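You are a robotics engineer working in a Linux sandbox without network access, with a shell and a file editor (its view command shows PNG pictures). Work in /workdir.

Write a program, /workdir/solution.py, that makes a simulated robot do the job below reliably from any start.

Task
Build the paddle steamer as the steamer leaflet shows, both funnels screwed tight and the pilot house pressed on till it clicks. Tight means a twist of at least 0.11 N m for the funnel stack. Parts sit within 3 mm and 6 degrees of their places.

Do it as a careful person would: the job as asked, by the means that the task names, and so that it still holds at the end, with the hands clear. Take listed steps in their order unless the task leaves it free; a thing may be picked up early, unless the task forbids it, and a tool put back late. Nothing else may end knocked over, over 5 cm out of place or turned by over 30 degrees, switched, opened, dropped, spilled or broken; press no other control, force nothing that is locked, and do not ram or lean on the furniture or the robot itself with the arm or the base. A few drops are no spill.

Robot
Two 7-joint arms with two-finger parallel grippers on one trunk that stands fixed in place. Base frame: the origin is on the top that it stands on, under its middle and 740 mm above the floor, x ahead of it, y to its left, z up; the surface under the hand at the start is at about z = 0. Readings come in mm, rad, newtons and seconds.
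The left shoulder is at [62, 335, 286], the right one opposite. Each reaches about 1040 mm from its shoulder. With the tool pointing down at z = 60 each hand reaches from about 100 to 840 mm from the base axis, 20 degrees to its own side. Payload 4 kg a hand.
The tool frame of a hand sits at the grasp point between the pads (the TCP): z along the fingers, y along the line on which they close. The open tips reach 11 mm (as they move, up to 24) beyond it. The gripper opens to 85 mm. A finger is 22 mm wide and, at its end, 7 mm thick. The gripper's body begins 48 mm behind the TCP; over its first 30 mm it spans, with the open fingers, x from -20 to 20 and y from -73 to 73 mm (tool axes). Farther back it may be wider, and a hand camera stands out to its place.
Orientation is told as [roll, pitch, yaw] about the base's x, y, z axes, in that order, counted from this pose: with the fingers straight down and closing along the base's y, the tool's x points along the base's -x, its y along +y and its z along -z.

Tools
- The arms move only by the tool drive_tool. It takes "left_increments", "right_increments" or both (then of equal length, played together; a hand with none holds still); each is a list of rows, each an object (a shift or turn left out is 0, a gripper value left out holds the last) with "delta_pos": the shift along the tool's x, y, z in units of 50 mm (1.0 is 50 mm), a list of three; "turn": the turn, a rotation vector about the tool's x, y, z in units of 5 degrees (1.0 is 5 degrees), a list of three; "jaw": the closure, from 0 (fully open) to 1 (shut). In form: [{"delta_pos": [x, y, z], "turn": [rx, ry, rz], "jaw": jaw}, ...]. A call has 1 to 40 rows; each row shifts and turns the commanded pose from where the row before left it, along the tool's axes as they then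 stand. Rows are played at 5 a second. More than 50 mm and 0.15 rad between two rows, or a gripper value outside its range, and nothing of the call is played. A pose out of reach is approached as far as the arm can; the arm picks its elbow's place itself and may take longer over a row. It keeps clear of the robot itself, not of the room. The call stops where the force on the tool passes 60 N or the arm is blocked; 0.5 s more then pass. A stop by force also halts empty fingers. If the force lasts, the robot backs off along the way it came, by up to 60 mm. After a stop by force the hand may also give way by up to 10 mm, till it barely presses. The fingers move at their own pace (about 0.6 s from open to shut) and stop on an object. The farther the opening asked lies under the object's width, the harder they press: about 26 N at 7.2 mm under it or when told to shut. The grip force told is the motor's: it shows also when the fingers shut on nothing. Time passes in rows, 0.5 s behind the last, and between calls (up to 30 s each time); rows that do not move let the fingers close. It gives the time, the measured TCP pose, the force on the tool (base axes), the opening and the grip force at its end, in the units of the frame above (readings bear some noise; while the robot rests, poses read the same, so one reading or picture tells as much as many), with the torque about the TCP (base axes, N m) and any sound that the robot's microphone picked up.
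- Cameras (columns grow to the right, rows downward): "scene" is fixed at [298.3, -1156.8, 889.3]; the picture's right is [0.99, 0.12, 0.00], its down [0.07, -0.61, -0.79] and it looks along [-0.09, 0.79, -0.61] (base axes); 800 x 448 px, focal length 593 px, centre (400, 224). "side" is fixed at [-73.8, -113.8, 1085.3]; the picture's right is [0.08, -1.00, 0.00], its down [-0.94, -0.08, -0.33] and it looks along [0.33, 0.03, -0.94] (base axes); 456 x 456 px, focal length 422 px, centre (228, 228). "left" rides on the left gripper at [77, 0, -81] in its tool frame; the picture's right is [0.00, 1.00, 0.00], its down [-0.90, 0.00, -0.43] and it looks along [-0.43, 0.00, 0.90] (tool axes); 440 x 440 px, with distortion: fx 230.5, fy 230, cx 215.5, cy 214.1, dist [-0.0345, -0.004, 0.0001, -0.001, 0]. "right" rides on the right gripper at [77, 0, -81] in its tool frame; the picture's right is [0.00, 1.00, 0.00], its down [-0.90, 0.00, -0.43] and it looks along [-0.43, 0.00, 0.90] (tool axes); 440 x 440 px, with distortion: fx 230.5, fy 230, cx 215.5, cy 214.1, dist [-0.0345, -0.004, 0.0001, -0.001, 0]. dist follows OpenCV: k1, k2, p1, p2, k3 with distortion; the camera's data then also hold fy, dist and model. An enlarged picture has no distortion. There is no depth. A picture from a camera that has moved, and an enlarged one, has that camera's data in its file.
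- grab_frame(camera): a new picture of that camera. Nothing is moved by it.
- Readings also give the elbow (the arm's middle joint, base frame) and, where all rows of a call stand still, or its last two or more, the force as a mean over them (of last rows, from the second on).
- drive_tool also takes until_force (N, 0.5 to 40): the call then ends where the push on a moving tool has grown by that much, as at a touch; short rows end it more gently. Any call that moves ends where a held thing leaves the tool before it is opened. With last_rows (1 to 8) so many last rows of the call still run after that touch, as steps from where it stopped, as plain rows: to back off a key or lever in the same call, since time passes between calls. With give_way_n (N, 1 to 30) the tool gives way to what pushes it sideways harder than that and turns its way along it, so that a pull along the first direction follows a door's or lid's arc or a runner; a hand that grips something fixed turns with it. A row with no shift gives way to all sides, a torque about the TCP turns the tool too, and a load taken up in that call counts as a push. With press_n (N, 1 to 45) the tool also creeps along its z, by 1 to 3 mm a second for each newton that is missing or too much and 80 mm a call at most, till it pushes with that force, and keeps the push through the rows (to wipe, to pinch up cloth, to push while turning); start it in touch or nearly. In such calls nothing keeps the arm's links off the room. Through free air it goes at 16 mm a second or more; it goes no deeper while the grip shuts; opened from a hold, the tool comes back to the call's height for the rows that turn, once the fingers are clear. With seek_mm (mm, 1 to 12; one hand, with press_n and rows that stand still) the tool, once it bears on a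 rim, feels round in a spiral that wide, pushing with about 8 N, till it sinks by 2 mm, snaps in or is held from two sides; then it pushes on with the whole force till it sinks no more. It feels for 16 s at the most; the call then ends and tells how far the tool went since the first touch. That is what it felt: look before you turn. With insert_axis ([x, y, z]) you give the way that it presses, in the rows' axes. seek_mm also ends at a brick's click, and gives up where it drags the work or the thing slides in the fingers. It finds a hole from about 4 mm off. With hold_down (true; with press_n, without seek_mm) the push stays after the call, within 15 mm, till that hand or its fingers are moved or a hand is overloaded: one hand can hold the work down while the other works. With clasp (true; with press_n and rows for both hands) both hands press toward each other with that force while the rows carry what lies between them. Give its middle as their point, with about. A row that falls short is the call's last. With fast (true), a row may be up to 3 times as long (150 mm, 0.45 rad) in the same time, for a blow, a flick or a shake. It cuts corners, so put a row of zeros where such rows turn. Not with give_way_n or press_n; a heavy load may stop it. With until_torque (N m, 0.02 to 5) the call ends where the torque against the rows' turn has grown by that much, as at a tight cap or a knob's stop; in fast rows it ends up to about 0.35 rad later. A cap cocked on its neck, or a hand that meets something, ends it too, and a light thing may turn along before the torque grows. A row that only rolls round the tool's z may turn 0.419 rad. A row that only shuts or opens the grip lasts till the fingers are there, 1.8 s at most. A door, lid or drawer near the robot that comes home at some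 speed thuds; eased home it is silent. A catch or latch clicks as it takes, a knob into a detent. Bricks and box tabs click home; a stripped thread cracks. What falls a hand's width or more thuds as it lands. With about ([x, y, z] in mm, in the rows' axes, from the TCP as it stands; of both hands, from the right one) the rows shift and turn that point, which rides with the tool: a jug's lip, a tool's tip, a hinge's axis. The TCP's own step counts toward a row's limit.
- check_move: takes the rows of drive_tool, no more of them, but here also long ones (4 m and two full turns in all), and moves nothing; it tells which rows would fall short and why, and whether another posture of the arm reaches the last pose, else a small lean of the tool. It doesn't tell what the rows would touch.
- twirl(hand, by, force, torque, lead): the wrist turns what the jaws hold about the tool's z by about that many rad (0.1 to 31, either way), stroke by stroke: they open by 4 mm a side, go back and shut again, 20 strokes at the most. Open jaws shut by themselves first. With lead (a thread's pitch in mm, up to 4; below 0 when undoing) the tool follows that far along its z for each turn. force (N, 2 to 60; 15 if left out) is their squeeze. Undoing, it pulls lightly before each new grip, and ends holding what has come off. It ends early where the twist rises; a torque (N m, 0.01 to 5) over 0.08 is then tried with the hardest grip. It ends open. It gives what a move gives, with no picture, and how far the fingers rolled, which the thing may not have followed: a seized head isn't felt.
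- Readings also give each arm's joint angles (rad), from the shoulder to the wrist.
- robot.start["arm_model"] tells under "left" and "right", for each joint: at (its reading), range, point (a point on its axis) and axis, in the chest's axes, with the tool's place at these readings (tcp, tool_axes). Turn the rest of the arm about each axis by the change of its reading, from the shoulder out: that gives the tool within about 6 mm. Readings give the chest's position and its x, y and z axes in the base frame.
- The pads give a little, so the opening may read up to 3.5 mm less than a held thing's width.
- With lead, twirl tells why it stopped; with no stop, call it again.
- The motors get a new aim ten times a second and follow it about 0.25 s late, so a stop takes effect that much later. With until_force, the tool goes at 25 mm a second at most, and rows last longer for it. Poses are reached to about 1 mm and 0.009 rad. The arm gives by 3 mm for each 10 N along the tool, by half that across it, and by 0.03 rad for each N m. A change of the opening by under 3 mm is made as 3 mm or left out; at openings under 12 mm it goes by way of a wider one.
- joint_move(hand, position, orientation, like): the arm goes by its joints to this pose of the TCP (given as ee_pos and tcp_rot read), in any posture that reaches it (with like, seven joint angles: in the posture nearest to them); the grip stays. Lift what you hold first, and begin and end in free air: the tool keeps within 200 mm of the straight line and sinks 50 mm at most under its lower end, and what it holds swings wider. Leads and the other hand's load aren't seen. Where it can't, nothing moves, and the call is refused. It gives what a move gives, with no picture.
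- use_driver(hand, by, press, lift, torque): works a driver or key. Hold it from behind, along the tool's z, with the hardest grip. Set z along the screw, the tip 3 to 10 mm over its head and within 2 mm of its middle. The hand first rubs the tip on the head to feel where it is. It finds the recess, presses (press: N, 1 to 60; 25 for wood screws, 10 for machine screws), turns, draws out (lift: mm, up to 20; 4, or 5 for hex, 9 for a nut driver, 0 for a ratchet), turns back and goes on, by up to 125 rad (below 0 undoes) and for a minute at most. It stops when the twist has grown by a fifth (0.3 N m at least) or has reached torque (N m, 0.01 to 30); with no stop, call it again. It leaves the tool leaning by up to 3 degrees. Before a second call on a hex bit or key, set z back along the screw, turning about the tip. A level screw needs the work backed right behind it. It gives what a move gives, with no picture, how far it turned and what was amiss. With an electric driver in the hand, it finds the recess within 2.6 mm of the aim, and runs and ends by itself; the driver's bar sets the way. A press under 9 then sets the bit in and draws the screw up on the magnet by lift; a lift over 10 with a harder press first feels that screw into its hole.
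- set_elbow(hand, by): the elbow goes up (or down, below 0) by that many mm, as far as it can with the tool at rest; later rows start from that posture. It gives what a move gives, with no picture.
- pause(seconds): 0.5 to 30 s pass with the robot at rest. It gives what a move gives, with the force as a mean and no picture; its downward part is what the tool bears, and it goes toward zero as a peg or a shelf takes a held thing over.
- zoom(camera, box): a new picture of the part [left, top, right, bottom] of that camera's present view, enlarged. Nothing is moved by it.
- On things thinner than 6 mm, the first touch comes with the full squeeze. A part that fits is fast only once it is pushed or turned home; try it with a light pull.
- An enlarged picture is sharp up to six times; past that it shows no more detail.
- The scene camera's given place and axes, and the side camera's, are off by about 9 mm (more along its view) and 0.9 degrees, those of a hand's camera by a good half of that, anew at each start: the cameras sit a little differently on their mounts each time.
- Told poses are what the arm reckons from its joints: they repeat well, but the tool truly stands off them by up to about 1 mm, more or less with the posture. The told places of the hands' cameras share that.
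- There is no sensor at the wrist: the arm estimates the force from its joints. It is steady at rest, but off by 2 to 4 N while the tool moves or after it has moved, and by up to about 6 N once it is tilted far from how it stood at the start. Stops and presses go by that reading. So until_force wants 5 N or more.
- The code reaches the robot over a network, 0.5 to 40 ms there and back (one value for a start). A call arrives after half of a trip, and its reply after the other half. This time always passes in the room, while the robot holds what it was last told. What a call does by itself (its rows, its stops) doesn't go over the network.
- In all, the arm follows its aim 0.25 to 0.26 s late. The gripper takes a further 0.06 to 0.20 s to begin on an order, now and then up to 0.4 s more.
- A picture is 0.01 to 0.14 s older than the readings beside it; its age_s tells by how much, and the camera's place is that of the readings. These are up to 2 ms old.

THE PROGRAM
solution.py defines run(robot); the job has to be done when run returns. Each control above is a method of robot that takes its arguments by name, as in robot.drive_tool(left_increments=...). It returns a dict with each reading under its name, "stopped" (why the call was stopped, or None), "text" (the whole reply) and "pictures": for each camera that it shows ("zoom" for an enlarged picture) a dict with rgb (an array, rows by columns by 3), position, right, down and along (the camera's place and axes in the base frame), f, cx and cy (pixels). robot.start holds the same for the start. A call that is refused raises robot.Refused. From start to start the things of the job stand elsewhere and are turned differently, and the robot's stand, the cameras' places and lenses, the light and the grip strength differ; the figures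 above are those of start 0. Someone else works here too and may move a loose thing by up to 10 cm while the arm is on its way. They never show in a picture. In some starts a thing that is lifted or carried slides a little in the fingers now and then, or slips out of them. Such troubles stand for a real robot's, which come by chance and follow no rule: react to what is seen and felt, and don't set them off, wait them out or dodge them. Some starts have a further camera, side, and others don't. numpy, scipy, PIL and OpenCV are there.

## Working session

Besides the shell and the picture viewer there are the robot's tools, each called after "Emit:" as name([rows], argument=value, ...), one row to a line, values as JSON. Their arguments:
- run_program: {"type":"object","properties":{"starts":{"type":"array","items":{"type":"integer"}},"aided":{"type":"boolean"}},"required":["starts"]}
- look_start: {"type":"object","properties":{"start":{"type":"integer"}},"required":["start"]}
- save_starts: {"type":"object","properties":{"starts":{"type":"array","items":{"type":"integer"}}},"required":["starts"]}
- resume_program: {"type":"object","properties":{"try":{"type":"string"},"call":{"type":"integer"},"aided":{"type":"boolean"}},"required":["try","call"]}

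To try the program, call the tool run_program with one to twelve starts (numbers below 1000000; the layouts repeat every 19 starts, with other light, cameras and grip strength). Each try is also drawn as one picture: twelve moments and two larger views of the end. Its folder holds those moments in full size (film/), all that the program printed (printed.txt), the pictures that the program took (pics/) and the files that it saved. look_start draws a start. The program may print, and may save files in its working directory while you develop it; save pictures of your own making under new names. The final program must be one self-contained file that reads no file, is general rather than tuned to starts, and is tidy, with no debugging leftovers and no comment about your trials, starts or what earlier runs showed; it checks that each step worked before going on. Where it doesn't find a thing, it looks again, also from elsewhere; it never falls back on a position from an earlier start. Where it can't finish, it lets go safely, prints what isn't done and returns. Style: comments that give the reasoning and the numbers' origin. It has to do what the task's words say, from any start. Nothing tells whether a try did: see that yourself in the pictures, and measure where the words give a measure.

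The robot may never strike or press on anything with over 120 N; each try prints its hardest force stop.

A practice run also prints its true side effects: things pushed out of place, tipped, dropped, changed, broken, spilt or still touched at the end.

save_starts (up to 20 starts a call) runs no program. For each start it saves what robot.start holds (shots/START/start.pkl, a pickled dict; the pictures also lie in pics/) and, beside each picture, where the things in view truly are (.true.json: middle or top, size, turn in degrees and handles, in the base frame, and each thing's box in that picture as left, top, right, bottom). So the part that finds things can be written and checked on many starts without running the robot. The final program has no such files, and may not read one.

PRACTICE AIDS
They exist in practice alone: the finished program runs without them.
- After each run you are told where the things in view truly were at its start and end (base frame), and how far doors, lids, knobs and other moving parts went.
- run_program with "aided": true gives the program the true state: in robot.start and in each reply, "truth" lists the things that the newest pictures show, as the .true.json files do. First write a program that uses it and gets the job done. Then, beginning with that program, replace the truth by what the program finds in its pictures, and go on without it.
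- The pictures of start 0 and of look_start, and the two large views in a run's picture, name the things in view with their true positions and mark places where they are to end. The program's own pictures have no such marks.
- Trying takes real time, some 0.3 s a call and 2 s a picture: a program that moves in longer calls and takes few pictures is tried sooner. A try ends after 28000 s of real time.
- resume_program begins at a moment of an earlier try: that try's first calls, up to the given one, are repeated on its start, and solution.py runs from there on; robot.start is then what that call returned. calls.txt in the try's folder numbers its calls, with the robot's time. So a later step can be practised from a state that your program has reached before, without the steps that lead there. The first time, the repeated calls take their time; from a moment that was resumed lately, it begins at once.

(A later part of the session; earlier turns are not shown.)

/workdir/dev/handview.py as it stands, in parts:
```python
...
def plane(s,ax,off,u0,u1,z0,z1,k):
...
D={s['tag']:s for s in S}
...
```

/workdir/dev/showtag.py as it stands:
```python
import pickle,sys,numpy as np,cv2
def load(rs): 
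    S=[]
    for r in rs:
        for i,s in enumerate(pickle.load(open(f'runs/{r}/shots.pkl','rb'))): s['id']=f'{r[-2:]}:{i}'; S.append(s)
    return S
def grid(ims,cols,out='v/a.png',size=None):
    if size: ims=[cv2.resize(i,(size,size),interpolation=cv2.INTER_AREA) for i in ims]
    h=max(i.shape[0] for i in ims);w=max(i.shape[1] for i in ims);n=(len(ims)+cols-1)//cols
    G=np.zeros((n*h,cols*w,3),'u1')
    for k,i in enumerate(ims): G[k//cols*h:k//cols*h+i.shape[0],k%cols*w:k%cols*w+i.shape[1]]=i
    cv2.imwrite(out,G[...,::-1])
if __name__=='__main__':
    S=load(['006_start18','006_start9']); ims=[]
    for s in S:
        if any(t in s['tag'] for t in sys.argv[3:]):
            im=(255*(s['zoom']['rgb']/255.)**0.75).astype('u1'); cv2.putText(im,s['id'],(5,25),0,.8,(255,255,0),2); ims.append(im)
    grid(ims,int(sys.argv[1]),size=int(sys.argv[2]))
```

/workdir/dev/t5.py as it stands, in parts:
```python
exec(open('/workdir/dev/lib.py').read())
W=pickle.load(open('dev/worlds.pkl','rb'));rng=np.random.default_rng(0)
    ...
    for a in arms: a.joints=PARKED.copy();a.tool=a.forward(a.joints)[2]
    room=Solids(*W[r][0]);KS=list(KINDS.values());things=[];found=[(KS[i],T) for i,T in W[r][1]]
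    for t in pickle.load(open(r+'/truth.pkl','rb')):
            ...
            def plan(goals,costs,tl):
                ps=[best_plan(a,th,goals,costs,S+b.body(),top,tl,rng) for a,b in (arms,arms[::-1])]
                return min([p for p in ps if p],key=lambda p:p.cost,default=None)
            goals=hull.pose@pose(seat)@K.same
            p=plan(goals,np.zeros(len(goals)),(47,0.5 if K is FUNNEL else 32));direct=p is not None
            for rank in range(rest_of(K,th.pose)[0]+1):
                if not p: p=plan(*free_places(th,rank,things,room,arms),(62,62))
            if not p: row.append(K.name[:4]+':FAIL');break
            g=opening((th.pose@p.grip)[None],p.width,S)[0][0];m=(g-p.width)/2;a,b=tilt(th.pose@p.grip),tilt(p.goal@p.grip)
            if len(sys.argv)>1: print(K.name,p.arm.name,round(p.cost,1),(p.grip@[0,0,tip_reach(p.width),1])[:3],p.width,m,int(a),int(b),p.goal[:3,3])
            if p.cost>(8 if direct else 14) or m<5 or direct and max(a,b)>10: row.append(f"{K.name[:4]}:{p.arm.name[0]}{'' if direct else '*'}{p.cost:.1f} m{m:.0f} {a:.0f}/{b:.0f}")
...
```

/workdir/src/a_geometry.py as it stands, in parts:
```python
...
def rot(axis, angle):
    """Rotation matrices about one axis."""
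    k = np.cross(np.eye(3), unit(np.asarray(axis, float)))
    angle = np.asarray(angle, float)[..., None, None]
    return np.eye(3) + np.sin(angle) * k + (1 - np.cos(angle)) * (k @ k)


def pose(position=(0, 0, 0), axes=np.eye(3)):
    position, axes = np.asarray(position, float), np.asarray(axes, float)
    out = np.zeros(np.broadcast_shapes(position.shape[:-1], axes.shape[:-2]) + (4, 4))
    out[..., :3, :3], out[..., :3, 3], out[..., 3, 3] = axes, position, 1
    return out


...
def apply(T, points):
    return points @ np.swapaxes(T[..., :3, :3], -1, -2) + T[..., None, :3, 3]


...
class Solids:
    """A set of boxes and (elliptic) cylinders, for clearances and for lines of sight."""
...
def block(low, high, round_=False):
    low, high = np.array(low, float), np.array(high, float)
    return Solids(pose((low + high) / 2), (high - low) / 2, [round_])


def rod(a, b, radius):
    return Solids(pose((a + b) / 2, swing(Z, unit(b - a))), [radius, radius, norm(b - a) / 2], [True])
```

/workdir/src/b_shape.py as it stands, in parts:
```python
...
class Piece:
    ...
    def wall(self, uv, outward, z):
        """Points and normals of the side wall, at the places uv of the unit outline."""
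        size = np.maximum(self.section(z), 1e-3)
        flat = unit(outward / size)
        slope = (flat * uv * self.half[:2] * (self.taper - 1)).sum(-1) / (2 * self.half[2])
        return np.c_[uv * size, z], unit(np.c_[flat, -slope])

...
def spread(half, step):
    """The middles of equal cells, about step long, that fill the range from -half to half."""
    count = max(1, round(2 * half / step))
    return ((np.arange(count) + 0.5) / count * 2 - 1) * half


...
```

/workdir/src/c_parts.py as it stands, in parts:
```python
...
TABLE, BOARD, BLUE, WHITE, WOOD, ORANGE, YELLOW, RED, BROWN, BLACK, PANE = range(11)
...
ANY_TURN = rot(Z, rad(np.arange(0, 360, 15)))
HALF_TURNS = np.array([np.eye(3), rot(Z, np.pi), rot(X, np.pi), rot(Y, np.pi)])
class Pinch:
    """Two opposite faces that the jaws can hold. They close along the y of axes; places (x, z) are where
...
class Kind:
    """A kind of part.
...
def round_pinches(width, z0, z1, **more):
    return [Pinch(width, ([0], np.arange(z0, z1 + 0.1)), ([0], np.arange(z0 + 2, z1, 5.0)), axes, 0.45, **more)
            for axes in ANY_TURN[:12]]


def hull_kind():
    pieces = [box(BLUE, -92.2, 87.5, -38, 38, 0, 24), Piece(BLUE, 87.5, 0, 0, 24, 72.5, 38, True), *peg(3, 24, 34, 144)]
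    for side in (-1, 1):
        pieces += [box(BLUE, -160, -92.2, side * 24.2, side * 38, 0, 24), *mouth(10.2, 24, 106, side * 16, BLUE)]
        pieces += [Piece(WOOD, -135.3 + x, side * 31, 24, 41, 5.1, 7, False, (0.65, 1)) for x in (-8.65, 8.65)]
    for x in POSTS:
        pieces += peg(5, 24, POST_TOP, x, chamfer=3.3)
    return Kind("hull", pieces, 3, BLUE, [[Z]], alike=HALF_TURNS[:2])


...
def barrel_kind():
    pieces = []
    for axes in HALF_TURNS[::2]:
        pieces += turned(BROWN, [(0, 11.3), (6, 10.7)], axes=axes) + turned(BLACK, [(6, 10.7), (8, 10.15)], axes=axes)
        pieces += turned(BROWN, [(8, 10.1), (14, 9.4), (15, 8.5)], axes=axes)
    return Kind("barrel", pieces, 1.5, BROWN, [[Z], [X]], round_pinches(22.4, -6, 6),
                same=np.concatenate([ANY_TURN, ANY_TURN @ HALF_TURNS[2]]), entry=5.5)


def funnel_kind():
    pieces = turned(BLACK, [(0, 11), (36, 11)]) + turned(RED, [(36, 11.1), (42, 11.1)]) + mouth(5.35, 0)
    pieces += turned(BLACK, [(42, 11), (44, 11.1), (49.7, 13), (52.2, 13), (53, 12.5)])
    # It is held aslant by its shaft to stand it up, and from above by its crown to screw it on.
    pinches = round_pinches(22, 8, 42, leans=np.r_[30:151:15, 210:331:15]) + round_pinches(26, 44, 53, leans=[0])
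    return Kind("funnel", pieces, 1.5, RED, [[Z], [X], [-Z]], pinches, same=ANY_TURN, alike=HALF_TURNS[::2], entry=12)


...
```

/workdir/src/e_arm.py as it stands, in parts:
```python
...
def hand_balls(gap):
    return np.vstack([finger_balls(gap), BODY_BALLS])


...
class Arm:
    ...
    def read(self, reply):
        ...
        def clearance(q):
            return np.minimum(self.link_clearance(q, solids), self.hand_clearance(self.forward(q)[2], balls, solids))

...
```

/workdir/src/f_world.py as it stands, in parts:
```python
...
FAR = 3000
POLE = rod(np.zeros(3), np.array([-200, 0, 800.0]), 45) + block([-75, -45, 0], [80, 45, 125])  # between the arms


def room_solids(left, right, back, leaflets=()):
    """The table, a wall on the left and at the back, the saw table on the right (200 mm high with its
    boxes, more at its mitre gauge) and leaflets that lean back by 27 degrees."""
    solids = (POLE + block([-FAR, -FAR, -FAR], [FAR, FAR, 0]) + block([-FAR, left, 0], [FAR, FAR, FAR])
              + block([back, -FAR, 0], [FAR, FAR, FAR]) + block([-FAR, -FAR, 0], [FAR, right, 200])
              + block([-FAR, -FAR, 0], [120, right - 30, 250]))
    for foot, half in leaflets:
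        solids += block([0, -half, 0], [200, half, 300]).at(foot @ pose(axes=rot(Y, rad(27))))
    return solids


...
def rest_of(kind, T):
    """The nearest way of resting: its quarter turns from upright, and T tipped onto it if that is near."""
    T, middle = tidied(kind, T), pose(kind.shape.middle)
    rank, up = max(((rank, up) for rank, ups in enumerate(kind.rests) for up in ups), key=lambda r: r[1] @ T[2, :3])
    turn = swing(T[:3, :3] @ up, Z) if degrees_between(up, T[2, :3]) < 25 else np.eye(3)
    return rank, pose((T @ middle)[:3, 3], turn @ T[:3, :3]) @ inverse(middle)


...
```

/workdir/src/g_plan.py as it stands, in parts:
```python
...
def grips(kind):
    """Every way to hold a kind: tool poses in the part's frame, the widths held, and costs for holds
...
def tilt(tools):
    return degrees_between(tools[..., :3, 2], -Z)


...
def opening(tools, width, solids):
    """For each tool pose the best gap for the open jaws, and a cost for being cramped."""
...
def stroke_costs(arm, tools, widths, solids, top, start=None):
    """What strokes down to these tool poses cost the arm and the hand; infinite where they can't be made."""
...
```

View /workdir/v/a.png

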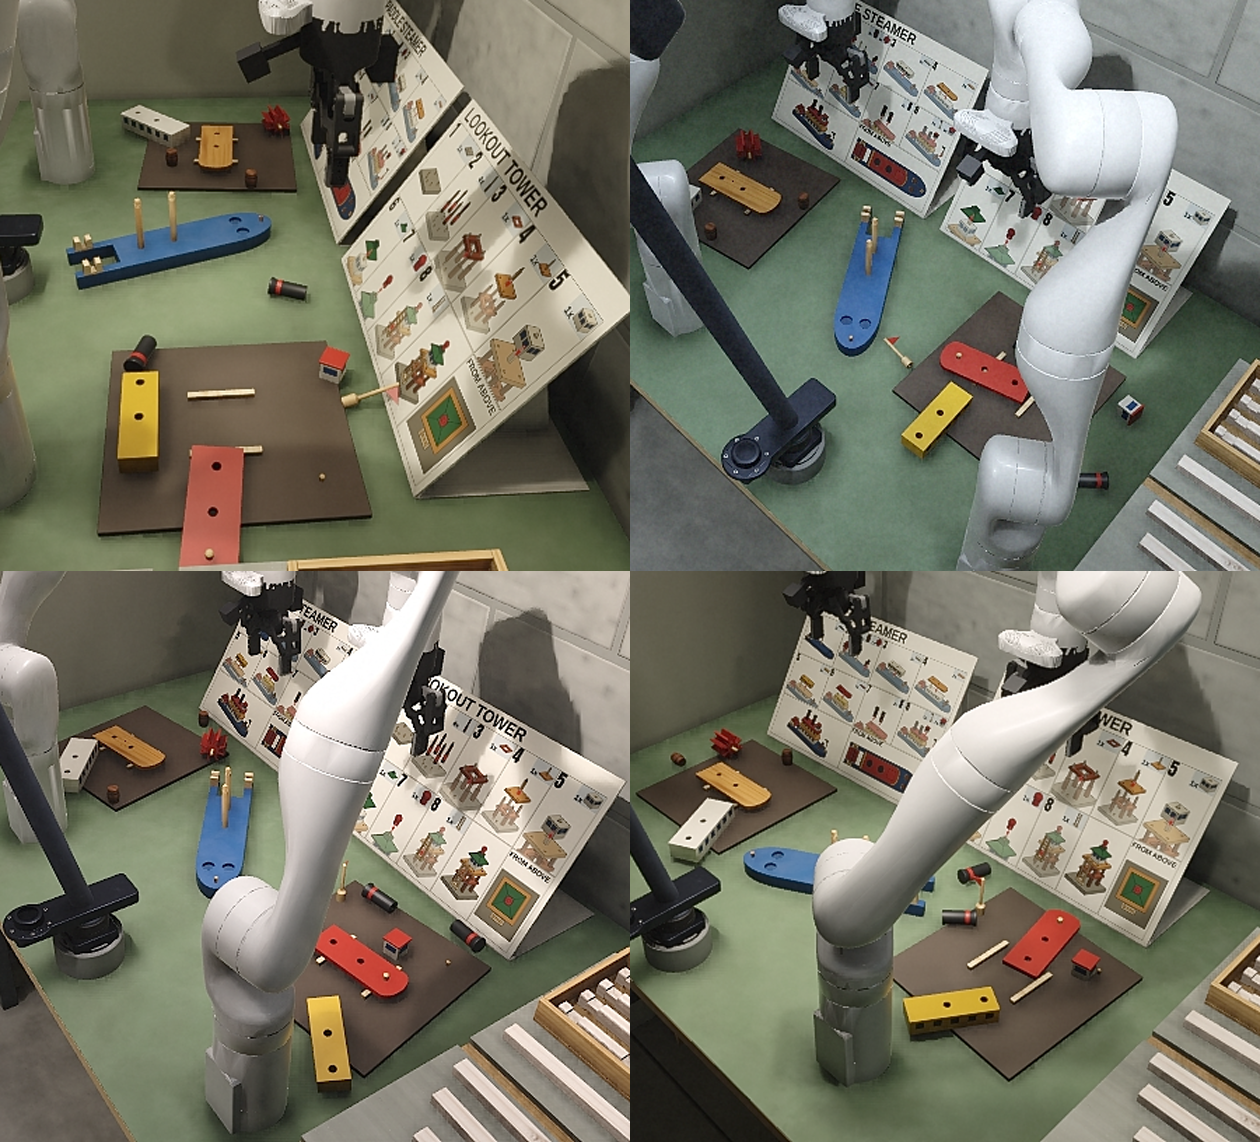

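```bash
cd /workdir; python3 - <<'E'
import pickle,cv2,numpy as np,sys
sys.path.insert(0,'dev')
from showtag import grid
ims=[]
S=[pickle.load(open(f'shots/{n}/start.pkl','rb'))['pictures'] for n in range(19)]
for h in (70,85,100,115):
    xs,ys=np.arange(150,-150,-1.),np.arange(100,-100,-1.)
    P=np.stack(np.meshgrid(xs,ys,[h],indexing='ij'),-1)[:,:,0];acc=[]
    for s in S:
        for c in ('scene','side'):
            if c not in s: continue
            p=s[c];d=P-p['position'];z=d@p['along'];u=d@p['right']/z*p['f']+p['cx'];v=d@p['down']/z*p['f']+p['cy']
            im=cv2.remap(p['rgb'],u.astype('f4'),v.astype('f4'),1).astype('f4')
            if (im.sum(-1)==0).mean()<.1: acc.append(im)
    im=np.median(acc,0);im=cv2.resize((255*(im/255)**.6).astype('u1'),None,fx=1.5,fy=1.5)
    for x in (0,50,100): cv2.line(im,(0,int((150-x)*1.5)),(20,int((150-x)*1.5)),(255,255,0))
    for y in (-50,0,50): cv2.line(im,(int((100-y)*1.5),0),(int((100-y)*1.5),20),(255,255,0))
    ims.append(im)
grid(ims,4)
E
```

```text
(no output)
```

View /workdir/v/a.png

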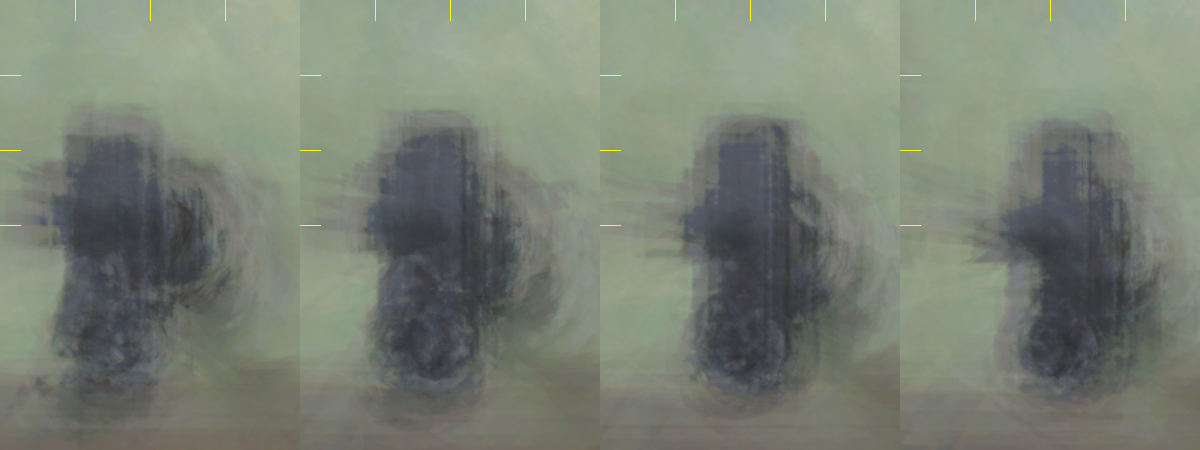

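```bash
cd /workdir; python3 - <<'E'
p='src/f_world.py';s=open(p).read()
s=s.replace('''POLE = rod(np.zeros(3), np.array([-200, 0, 800.0]), 45) + block([-75, -45, 0], [80, 45, 125])  # between the arms
''','''# The trunk between the arms: its foot, the plate on that, and the pole that leans back from it.
TRUNK = (block([-47, -47, 0], [47, 47, 85], True) + block([-115, -31, 78], [76, 31, 114])
         + rod(80 * Z, np.array([-200, 0, 800.0]), 38))
''').replace("(POLE + block","(TRUNK + block")
open(p,'w').write(s)
p='dev/t5.py';s=open(p).read()
s=s.replace("room=Solids(*W[r][0]);","room=TRUNK+Solids(*[x[2:] for x in W[r][0]]);")
s=s.replace("p=plan(goals,np.zeros(len(goals)),(47,0.5 if K is FUNNEL else 32));","p=None if rest_of(K,th.pose)[0] else plan(goals,np.zeros(len(goals)),(47,1 if K is FUNNEL else 47));")
s=s.replace("            if not p: row.append","""            if not p and len(sys.argv)>1:
                G,w,c=grips(K);P=th.pose@G;k=(tilt(P)<62)&(np.abs(P[:,2,1])<.45);print('FAIL',K.name,th.pose,'own floor',S.clearance(apply(th.pose,K.shape.corners)).min(),k.sum());P,w=P[k],w[k]
                o=opening(P,w[0],S)[1]<np.inf;print('hand ok',o.sum(),np.unique(tilt(P[o]).round()),np.unique((P[o][:,:3,2]@th.pose[:3,2]).round(1)))
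                for a in arms: print(np.unique((P[o][stroke_costs(a,P[o],w[o],S,top)[1]<np.inf][:,:3,2]@th.pose[:3,2]).round(1)))
            if not p: row.append""").replace("if len(sys.argv)>1: print(K.name,p.arm","if os.environ.get('V'): print(K.name,p.arm")
open(p,'w').write(s)
E
python3 dev/t5.py 47 48 51 55| sed 's/m8 //g'
```

```text
FAIL flagstaff [[  0.09  -0.21  -0.97 288.8 ]
 [ -0.02  -0.98   0.21  -1.4 ]
 [ -1.     0.    -0.09  -0.34]
 [  0.     0.     0.     1.  ]] own floor -8.848214342039682 444
hand ok 0 [] []
[]
[]
9 barr:l6.6 30/30 | salo:l6.1 15/15 | bert:r5.9 15/15 | flag:FAIL 10s
FAIL flagstaff [[  -0.07   -0.98   -0.16  496.02]
 [   0.38   -0.17    0.91 -288.46]
 [  -0.92    0.      0.39   -4.42]
 [   0.      0.      0.      1.  ]] own floor -10.821338167492286 448
hand ok 0 [] []
[]
[]
10 barr:l5.1 15/15 | padd:l10.6 45/45 | salo:l7.1 30/30 | roof:r6.8 15/15 | flag:FAIL 8s
FAIL funnel [[   0.     -1.     -0.06  489.56]
 [   0.06    0.06   -1.   -243.59]
 [   1.      0.      0.06   10.53]
 [   0.      0.      0.      1.  ]] own floor -0.42903673607838755 588
hand ok 0 [] []
[]
[]
13 barr:l6.7 30/30 | salo:l5.9 15/15 | prom:l5.6 15/15 | bert:r8.0 30/30 | roof:r5.7 m4 0/0 | funn:FAIL 6s
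FAIL barrel [[ -0.26   0.97   0.03 293.  ]
 [ -0.01  -0.04   1.   444.  ]
 [  0.97   0.26   0.02  11.  ]
 [  0.     0.     0.     1.  ]] own floor 0.20840090093270192 318
hand ok 21 [ 1. 15. 16. 31. 46.] [-0.   0.3  0.5  0.7]
[-0.]
[0.5 0.7]
17 barr:FAIL | salo:r7.3 15/15 | prom:l5.9 15/15 | bert:r6.7 30/30 9s
```

```bash
cd /workdir; python3 - <<'E'
p='src/c_parts.py';s=open(p).read()
s=s.replace('''def hull_kind():''','''def end_pinch(z0, z1, radius):
    """Holds a lying round part by its two ends, to fetch it away from a wall."""
    pinch = Pinch(z1 - z0, (spread(radius, 2), spread(radius, 2)), ([0], [-3]), rot(X, np.pi / 2), least=0.6)
    pinch.places[:, 2] = pinch.aims[:, 2] = (z0 + z1) / 2
    return pinch


def hull_kind():''')
s=s.replace('''BROWN, [[Z], [X]], round_pinches(22.4, -6, 6),
''','''BROWN, [[Z, -Z], [X]], [*round_pinches(22.4, -6, 6), end_pinch(-15, 15, 6)],
''')
s=s.replace('''    return Kind("funnel", pieces, 1.5, RED, [[Z], [X], [-Z]], pinches, same=ANY_TURN, alike=HALF_TURNS[::2], entry=12)''','''    return Kind("funnel", pieces, 1.5, RED, [[Z], [X], [-Z]], [*pinches, end_pinch(0, 53, 8)], same=ANY_TURN,
                alike=HALF_TURNS[::2], entry=12)''')
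open(p,'w').write(s)
E
python3 dev/t5.py 51 55| sed 's/m8 //g'; cat dev/handview.py; python3 - <<'E'
import pickle
for r in ('006_start18','006_start9','005_start18','007_start19'):
    try:
        S=pickle.load(open(f'/workdir/runs/{r}/shots.pkl','rb'))
        print(r,[(i,s['tag']) for i,s in enumerate(S) if 'hand' in s['tag'] or 'grip' in s['tag']],set(s['tag'] for s in S))
    except Exception as e: print(r,e)
E
```

```text
13 barr:l6.7 30/30 | salo:l5.9 15/15 | prom:l5.6 15/15 | bert:r8.0 30/30 | roof:r5.7 m4 0/0 8s
17 barr:l5.4 15/15 | salo:r7.3 15/15 | prom:l5.9 15/15 | bert:r6.7 30/30 10s
import numpy as np,pickle,cv2
S=pickle.load(open('runs/005_start18/shots.pkl','rb'))
def plane(s,ax,off,u0,u1,z0,z1,k):
    c=s['zoom'];p,R=s['other']
    Z,U=np.meshgrid(np.arange(z0,z1,1/k),np.arange(u0,u1,1/k),indexing='ij')
    P=p+U[...,None]*R[:,ax]+Z[...,None]*R[:,2]+off*R[:,1-ax]
    d=P-c['position'];w=d@c['along']
    im=cv2.remap(c['rgb'],(c['cx']+c['f']*(d@c['right'])/w).astype('f4'),(c['cy']+c['f']*(d@c['down'])/w).astype('f4'),1)
    im=(255*(im/255.)**0.5).astype('u1').copy()
    for z in range(z0,z1,20): cv2.line(im,(0,int((z-z0)*k)),(9999,int((z-z0)*k)),(90,90,255)); cv2.putText(im,str(z),(0,int((z-z0)*k)),0,.4,(255,255,0))
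    for z in range(u0,u1,20): cv2.line(im,(int((z-u0)*k),0),(int((z-u0)*k),9999),(90,90,255)); cv2.putText(im,str(z),(int((z-u0)*k),10),0,.35,(255,255,0))
    return im
D={s['tag']:s for s in S}
for t in ('hand0_0.0','hand-90_0.0'):
    p,R=D[t]['other']; print(R.T@(D[t]['zoom']['position']-p))
ims=[plane(D['hand0_0.0'],0,0,-80,140,-260,40,2),plane(D['hand-180_1.0'],0,0,-80,140,-260,40,2),plane(D['hand-90_0.0'],1,0,-100,120,-260,40,2),plane(D['hand-270_0.0'],1,0,-100,120,-260,40,2)]
ims2=[plane(D['tips-90_%.1f'%j],1,0,-80,80,-80,40,3.66) for j in (0,.5,1)]
b=np.hstack(ims2);a=np.hstack(ims);b=np.pad(b,((0,0),(0,a.shape[1]-b.shape[1]),(0,0)))
cv2.imwrite('v/a.png',np.vstack([a,b])[...,::-1])
006_start18 [] {'toy flagstaff', 'saloon block', 'paddle wheel', 'hull-120', 'hull-30', 'hull115', 'promenade deck', 'pilot house', 'berth block', 'steamer roof', 'toy barrel', 'funnel stack', 'steamer hull'}
006_start9 [] {'toy flagstaff', 'saloon block', 'paddle wheel', 'hull-120', 'hull-30', 'hull115', 'promenade deck', 'pilot house', 'berth block', 'steamer roof', 'toy barrel', 'funnel stack', 'steamer hull'}
005_start18 [(0, 'hand0_0.0'), (2, 'hand0_0.5'), (4, 'hand0_1.0'), (6, 'hand-90_0.0'), (8, 'hand-90_0.5'), (10, 'hand-90_1.0'), (12, 'hand-180_0.0'), (14, 'hand-180_0.5'), (16, 'hand-180_1.0'), (18, 'hand-270_0.0'), (20, 'hand-270_0.5'), (22, 'hand-270_1.0')] {'tips0_0.5', 'hand-90_0.5', 'hand0_0.5', 'tips-90_0.0', 'tips-270_1.0', 'tips-180_0.0', 'tips-180_0.5', 'hand-270_1.0', 'hand0_1.0', 'tips-90_0.5', 'hand-180_0.5', 'tips0_0.0', 'tips-270_0.0', 'hand-270_0.0', 'tips0_1.0', 'hand-270_0.5', 'tips-180_1.0', 'hand-90_0.0', 'hand-180_0.0', 'hand-90_1.0', 'hand0_0.0', 'tips-90_1.0', 'hand-180_1.0', 'tips-270_0.5'}
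007_start19 [] {'tile', 'hull', 'wide'}
```

```bash
cd /workdir; cat > /tmp/x.py <<'E'
exec(open('/workdir/dev/lib.py').read())
src=open('dev/handview.py').read();exec(src[:src.index("for t in ('hand0")])
ims=[]
for j,gap in ((0,85),(.5,42.5),(1,0)):
    im=plane(D['tips-90_%.1f'%j],1,0,-80,80,-80,40,3.3)
    for x,y,z,r in hand_balls(gap):
        if y<0 and x>=0: cv2.circle(im,(int((y+80)*3.3),int((z+80)*3.3)),max(int(r*3.3),1),(0,255,0),1)
    ims.append(im)
grid(ims,3)
E
python3 /tmp/x.py
```

```text
(no output)
```

View /workdir/v/a.png

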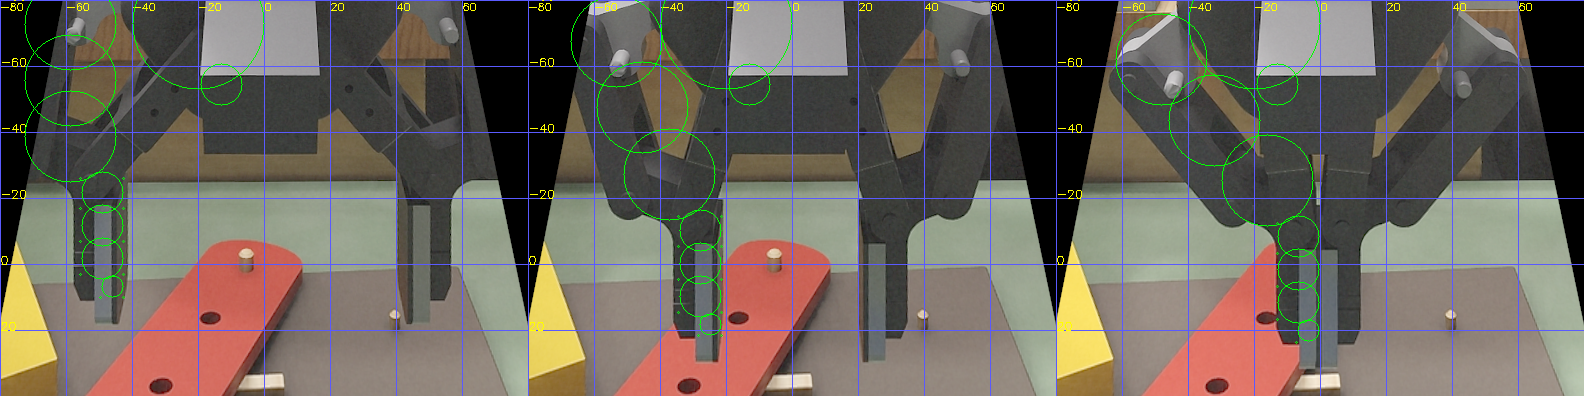

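```bash
cd /workdir; ls runs/008_start38/pics | head -5; ls runs/008_start38/pics | wc -l; du -sh runs/008_start38/*; head -c 1500 runs/008_start38/calls.txt; echo; cat runs/008_start38/pics/*zoom.json | head -c 900; python3 - <<'E'
import pickle
st=pickle.load(open('/workdir/shots/3/start.pkl','rb'));print([k for k in st]);print({k:v for k,v in st['pictures']['left'].items() if k!='rgb'})
for n in range(0,19,3):
    p=pickle.load(open(f'/workdir/shots/{n}/start.pkl','rb'))['pictures']['left'];print(p['f'],p['cx'],p['cy'],p['dist'],p['rgb'].shape)
E
```

```text
000_left.json
000_left.png
000_right.json
000_right.png
000_scene.json
72
4.0K	runs/008_start38/calls.txt
3.0M	runs/008_start38/film
1.3M	runs/008_start38/film.png
11M	runs/008_start38/pics
0	runs/008_start38/printed.txt
18M	runs/008_start38/shots.pkl
24K	runs/008_start38/solution.py
4.0K	runs/008_start38/truth.pkl
1 1.1 s drive_tool
2 2.0 s drive_tool
3 6.2 s joint_move
4 10.8 s joint_move
5 14.2 s joint_move
6 14.2 s zoom
7 14.2 s zoom
8 17.4 s joint_move
9 17.4 s zoom
10 17.4 s zoom
11 20.9 s joint_move
12 20.9 s zoom
13 20.9 s zoom
14 21.0 s zoom
15 25.9 s joint_move
16 25.9 s zoom
17 25.9 s zoom
18 25.9 s zoom
19 28.6 s joint_move
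20 28.6 s zoom
21 28.7 s zoom
22 28.7 s zoom
23 38.5 s joint_move
24 38.6 s zoom
25 38.6 s zoom
26 38.6 s zoom
27 42.2 s joint_move
28 44.3 s joint_move
29 49.3 s joint_move
30 49.3 s zoom
31 49.3 s zoom
32 52.5 s joint_move
33 52.5 s zoom
34 52.6 s zoom
35 55.8 s joint_move
36 55.8 s zoom
37 55.9 s zoom
38 55.9 s zoom
39 60.7 s joint_move
40 60.7 s zoom
41 60.8 s zoom
42 60.8 s zoom
43 65.1 s joint_move
44 65.1 s zoom
45 65.2 s zoom
46 65.2 s zoom
47 70.6 s joint_move
48 70.6 s zoom
49 70.6 s zoom
50 70.6 s zoom
51 73.8 s joint_move
52 75.2 s joint_move

{"position": [405.9, 408.9, 451.4], "right": [0.0005, -1.0, 0.0012], "down": [-0.9038, 0.0001, 0.4279], "along": [-0.4279, -0.0013, -0.9038], "f": 416.6, "cx": 421.7, "cy": 391.4, "age_s": 0.035}{"position": [405.9, 408.9, 451.4], "right": [0.0004, -1.0, 0.0011], "down": [-0.9038, 0.0001, 0.4279], "along": [-0.4279, -0.0012, -0.9038], "f": 409.5, "cx": 0.7, "cy": 390.7, "age_s": 0.032}{"position": [406.0, 168.1, 452.0], "right": [-0.0012, -1.0, 0.0004], "down": [-0.9042, 0.0012, 0.4272], "along": [-0.4272, 0.0002, -0.9042], "f": 416.6, "cx": 421.7, "cy": 391.4, "age_s": 0.035}{"position": [406.0, 168.2, 452.0], "right": [-0.0012, -1.0, 0.0005], "down": [-0.9041, 0.0012, 0.4273], "along": [-0.4273, 0.0001, -0.9041], "f": 409.5, "cx": 0.7, "cy": 390.7, "age_s": 0.032}{"position": [303.0, -47.8, 310.6], "right": [-0.9492, -0.3127, -0.0354], "down": [-0.3137, 0.9306, 0.1886], "along": [-0.02['stopped', 'text', 't', 'left_ee_pos', 'left_tcp_rot', 'left_force', 'left_moment', 'left_finger_gap', 'left_finger_force', 'left_joint angles', 'left_elbow', 'right_ee_pos', 'right_tcp_rot', 'right_force', 'right_moment', 'right_finger_gap', 'right_finger_force', 'right_joint angles', 'right_elbow', 'chest position', 'chest axes', 'pictures',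 'arm_model']
{'position': array([465.9,  -7.9, 388.5]), 'right': array([ 2.0e-04,  1.0e+00, -2.2e-03]), 'down': array([9.029e-01, 7.000e-04, 4.298e-01]), 'along': array([ 0.4298, -0.002 , -0.9029]), 'f': 230.5, 'cx': 215.5, 'cy': 214.1, 'fy': 230.0, 'dist': array([-0.0345, -0.004 ,  0.0001, -0.001 ,  0.    ]), 'model': 'radial', 'age_s': 0.109}
230.5 215.5 214.1 [-0.0345 -0.004   0.0001 -0.001   0.    ] (440, 440, 3)
230.5 215.5 214.1 [-0.0345 -0.004   0.0001 -0.001   0.    ] (440, 440, 3)
230.5 215.5 214.1 [-0.0345 -0.004   0.0001 -0.001   0.    ] (440, 440, 3)
230.5 215.5 214.1 [-0.0345 -0.004   0.0001 -0.001   0.    ] (440, 440, 3)
230.5 215.5 214.1 [-0.0345 -0.004   0.0001 -0.001   0.    ] (440, 440, 3)
230.5 215.5 214.1 [-0.0345 -0.004   0.0001 -0.001   0.    ] (440, 440, 3)
230.5 215.5 214.1 [-0.0345 -0.004   0.0001 -0.001   0.    ] (440, 440, 3)
```

```bash
cd /workdir; ls src dev; sed -n '/^def tidied/,$p' src/f_world.py; ls runs/008_start38/pics | sed -n '8,16p'
```

```text
dev:
base0.py
base1.py
cal.pkl
collect.py
explore_lib.py
handview.py
kin.py
kin0.py
lib.py
list.py
m1.py
m2.pkl
m2.py
m3.pkl
m3.py
m4.py
m5.py
meas.py
meas_models.py
mont.py
ortho.py
pix.npy
rect.py
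showsurvey.py
showtag.py
t1.py
t2.py
t3.py
t4.py
t5.py
worlds.pkl

src:
a_geometry.py
b_shape.py
c_parts.py
d_vision.py
e_arm.py
f_world.py
g_plan.py
def tidied(kind, T):
    """Of the poses that can't be told from T, the one whose z, and then whose x, points up most."""
    if kind.round:
        T = T @ pose(axes=rot(Z, np.arctan2(T[2, 1], T[2, 0]) * (abs(T[2, 2]) < 0.99)))
    same = T @ kind.same
    return same[(same[:, 2, 2] + 0.3 * same[:, 2, 0].round(1)).argmax()]


def rest_of(kind, T):
    """The nearest way of resting: its quarter turns from upright, and T tipped onto it if that is near."""
    T, middle = tidied(kind, T), pose(kind.shape.middle)
    rank, up = max(((rank, up) for rank, ups in enumerate(kind.rests) for up in ups), key=lambda r: r[1] @ T[2, :3])
    turn = swing(T[:3, :3] @ up, Z) if degrees_between(up, T[2, :3]) < 25 else np.eye(3)
    return rank, pose((T @ middle)[:3, 3], turn @ T[:3, :3]) @ inverse(middle)


def support(kind, T, share, views, masks):
    """How well a fitted pose is borne out, or 0 if it isn't. A true pose has 0.55 to 0.95 of its edges, and
    its main paint and any red show in their places."""
    score, seen, matched = paint_match(kind.shape, T[None], views, masks, 500)
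    seen, matched = seen[0], matched[0]
    plain = (seen > 0.04 * seen.sum()) & np.isin(np.arange(len(seen)), [kind.colour, RED])
    if share < 0.5 or seen.sum() < 0.05 * kind.shape.areas.sum() or (matched < 0.25 * seen)[plain].any():
        return 0.0
    return share + 0.3 * score[0] / seen.sum() if score[0] > 0 else 0.0


def find(kind, views, known, room, rng):
    """Looks through the views for a thing of this kind that is none of the known ones."""
    shape, masks = kind.shape, [view.unexplained(known, kind) for view in views]

    def judge(poses):
        # Nothing reaches into the table or a wall, and few things lie higher than a board's rails.
        floor = (poses[:, 2, :3] @ shape.corners[::5].T).min(1) + poses[:, 2, 3]
        odd = np.maximum(-floor - 1, 0) / 10 + np.clip(floor - 17, 0, 10) / 100
        odd += 10 * (room.clearance(apply(poses, shape.middle[None])[:, 0]) < 1)
        return paint_match(shape, poses, views, masks)[0] - odd * shape.areas.sum() / 4

    poses = guesses(kind, views, masks, rng)
    if not len(poses):
        return None
    others, best, found = solids_of(known), 0.0, None
    for start in [tidied(kind, T @ turn) for T in climb(shape, poses, judge, rng)[:3] for turn in kind.alike]:
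        near = showing(views, shape, start)
        if near:
            prior = belief(rest_of(kind, start)[1], 10, [0.05, 0.05, 0.3])
            T, share = fit(shape, start, near, 2 + shape.radius / 20, others, prior, ground=room + others)
            # From above, a block looks much the same either way up; it is far more often upright.
            merit = support(kind, T, share, views, masks) * (1 + 0.04 * T[2, 2] * (kind in (SALOON, BERTH)))
            if DEBUG: print(kind.name, apply(T, shape.middle[None])[0], Rotation.from_matrix(T[:3,:3]).as_euler('ZYZ',degrees=True), round(share,2), round(merit,2), [(i,int(a),int(b)) for i,(a,b) in enumerate(zip(*[x[0] for x in paint_match(shape, T[None], views, masks, 500)[1:]])) if a>0])
            if merit > best:
                best, found = merit, Thing(kind, T, near)
    return found

DEBUG=False
# Large things are looked for first, so that their colours can't pass for a small one's.
KIT = [HULL, SALOON, DECK, BERTH, ROOF, WHEEL, TRAY, TRAY, HOUSE, FUNNEL, FUNNEL, BARREL, BARREL, FLAGSTAFF]
000_side.png
008_zoom.json
008_zoom.png
009_zoom.json
009_zoom.png
011_zoom.json
011_zoom.png
012_zoom.json
012_zoom.png
```

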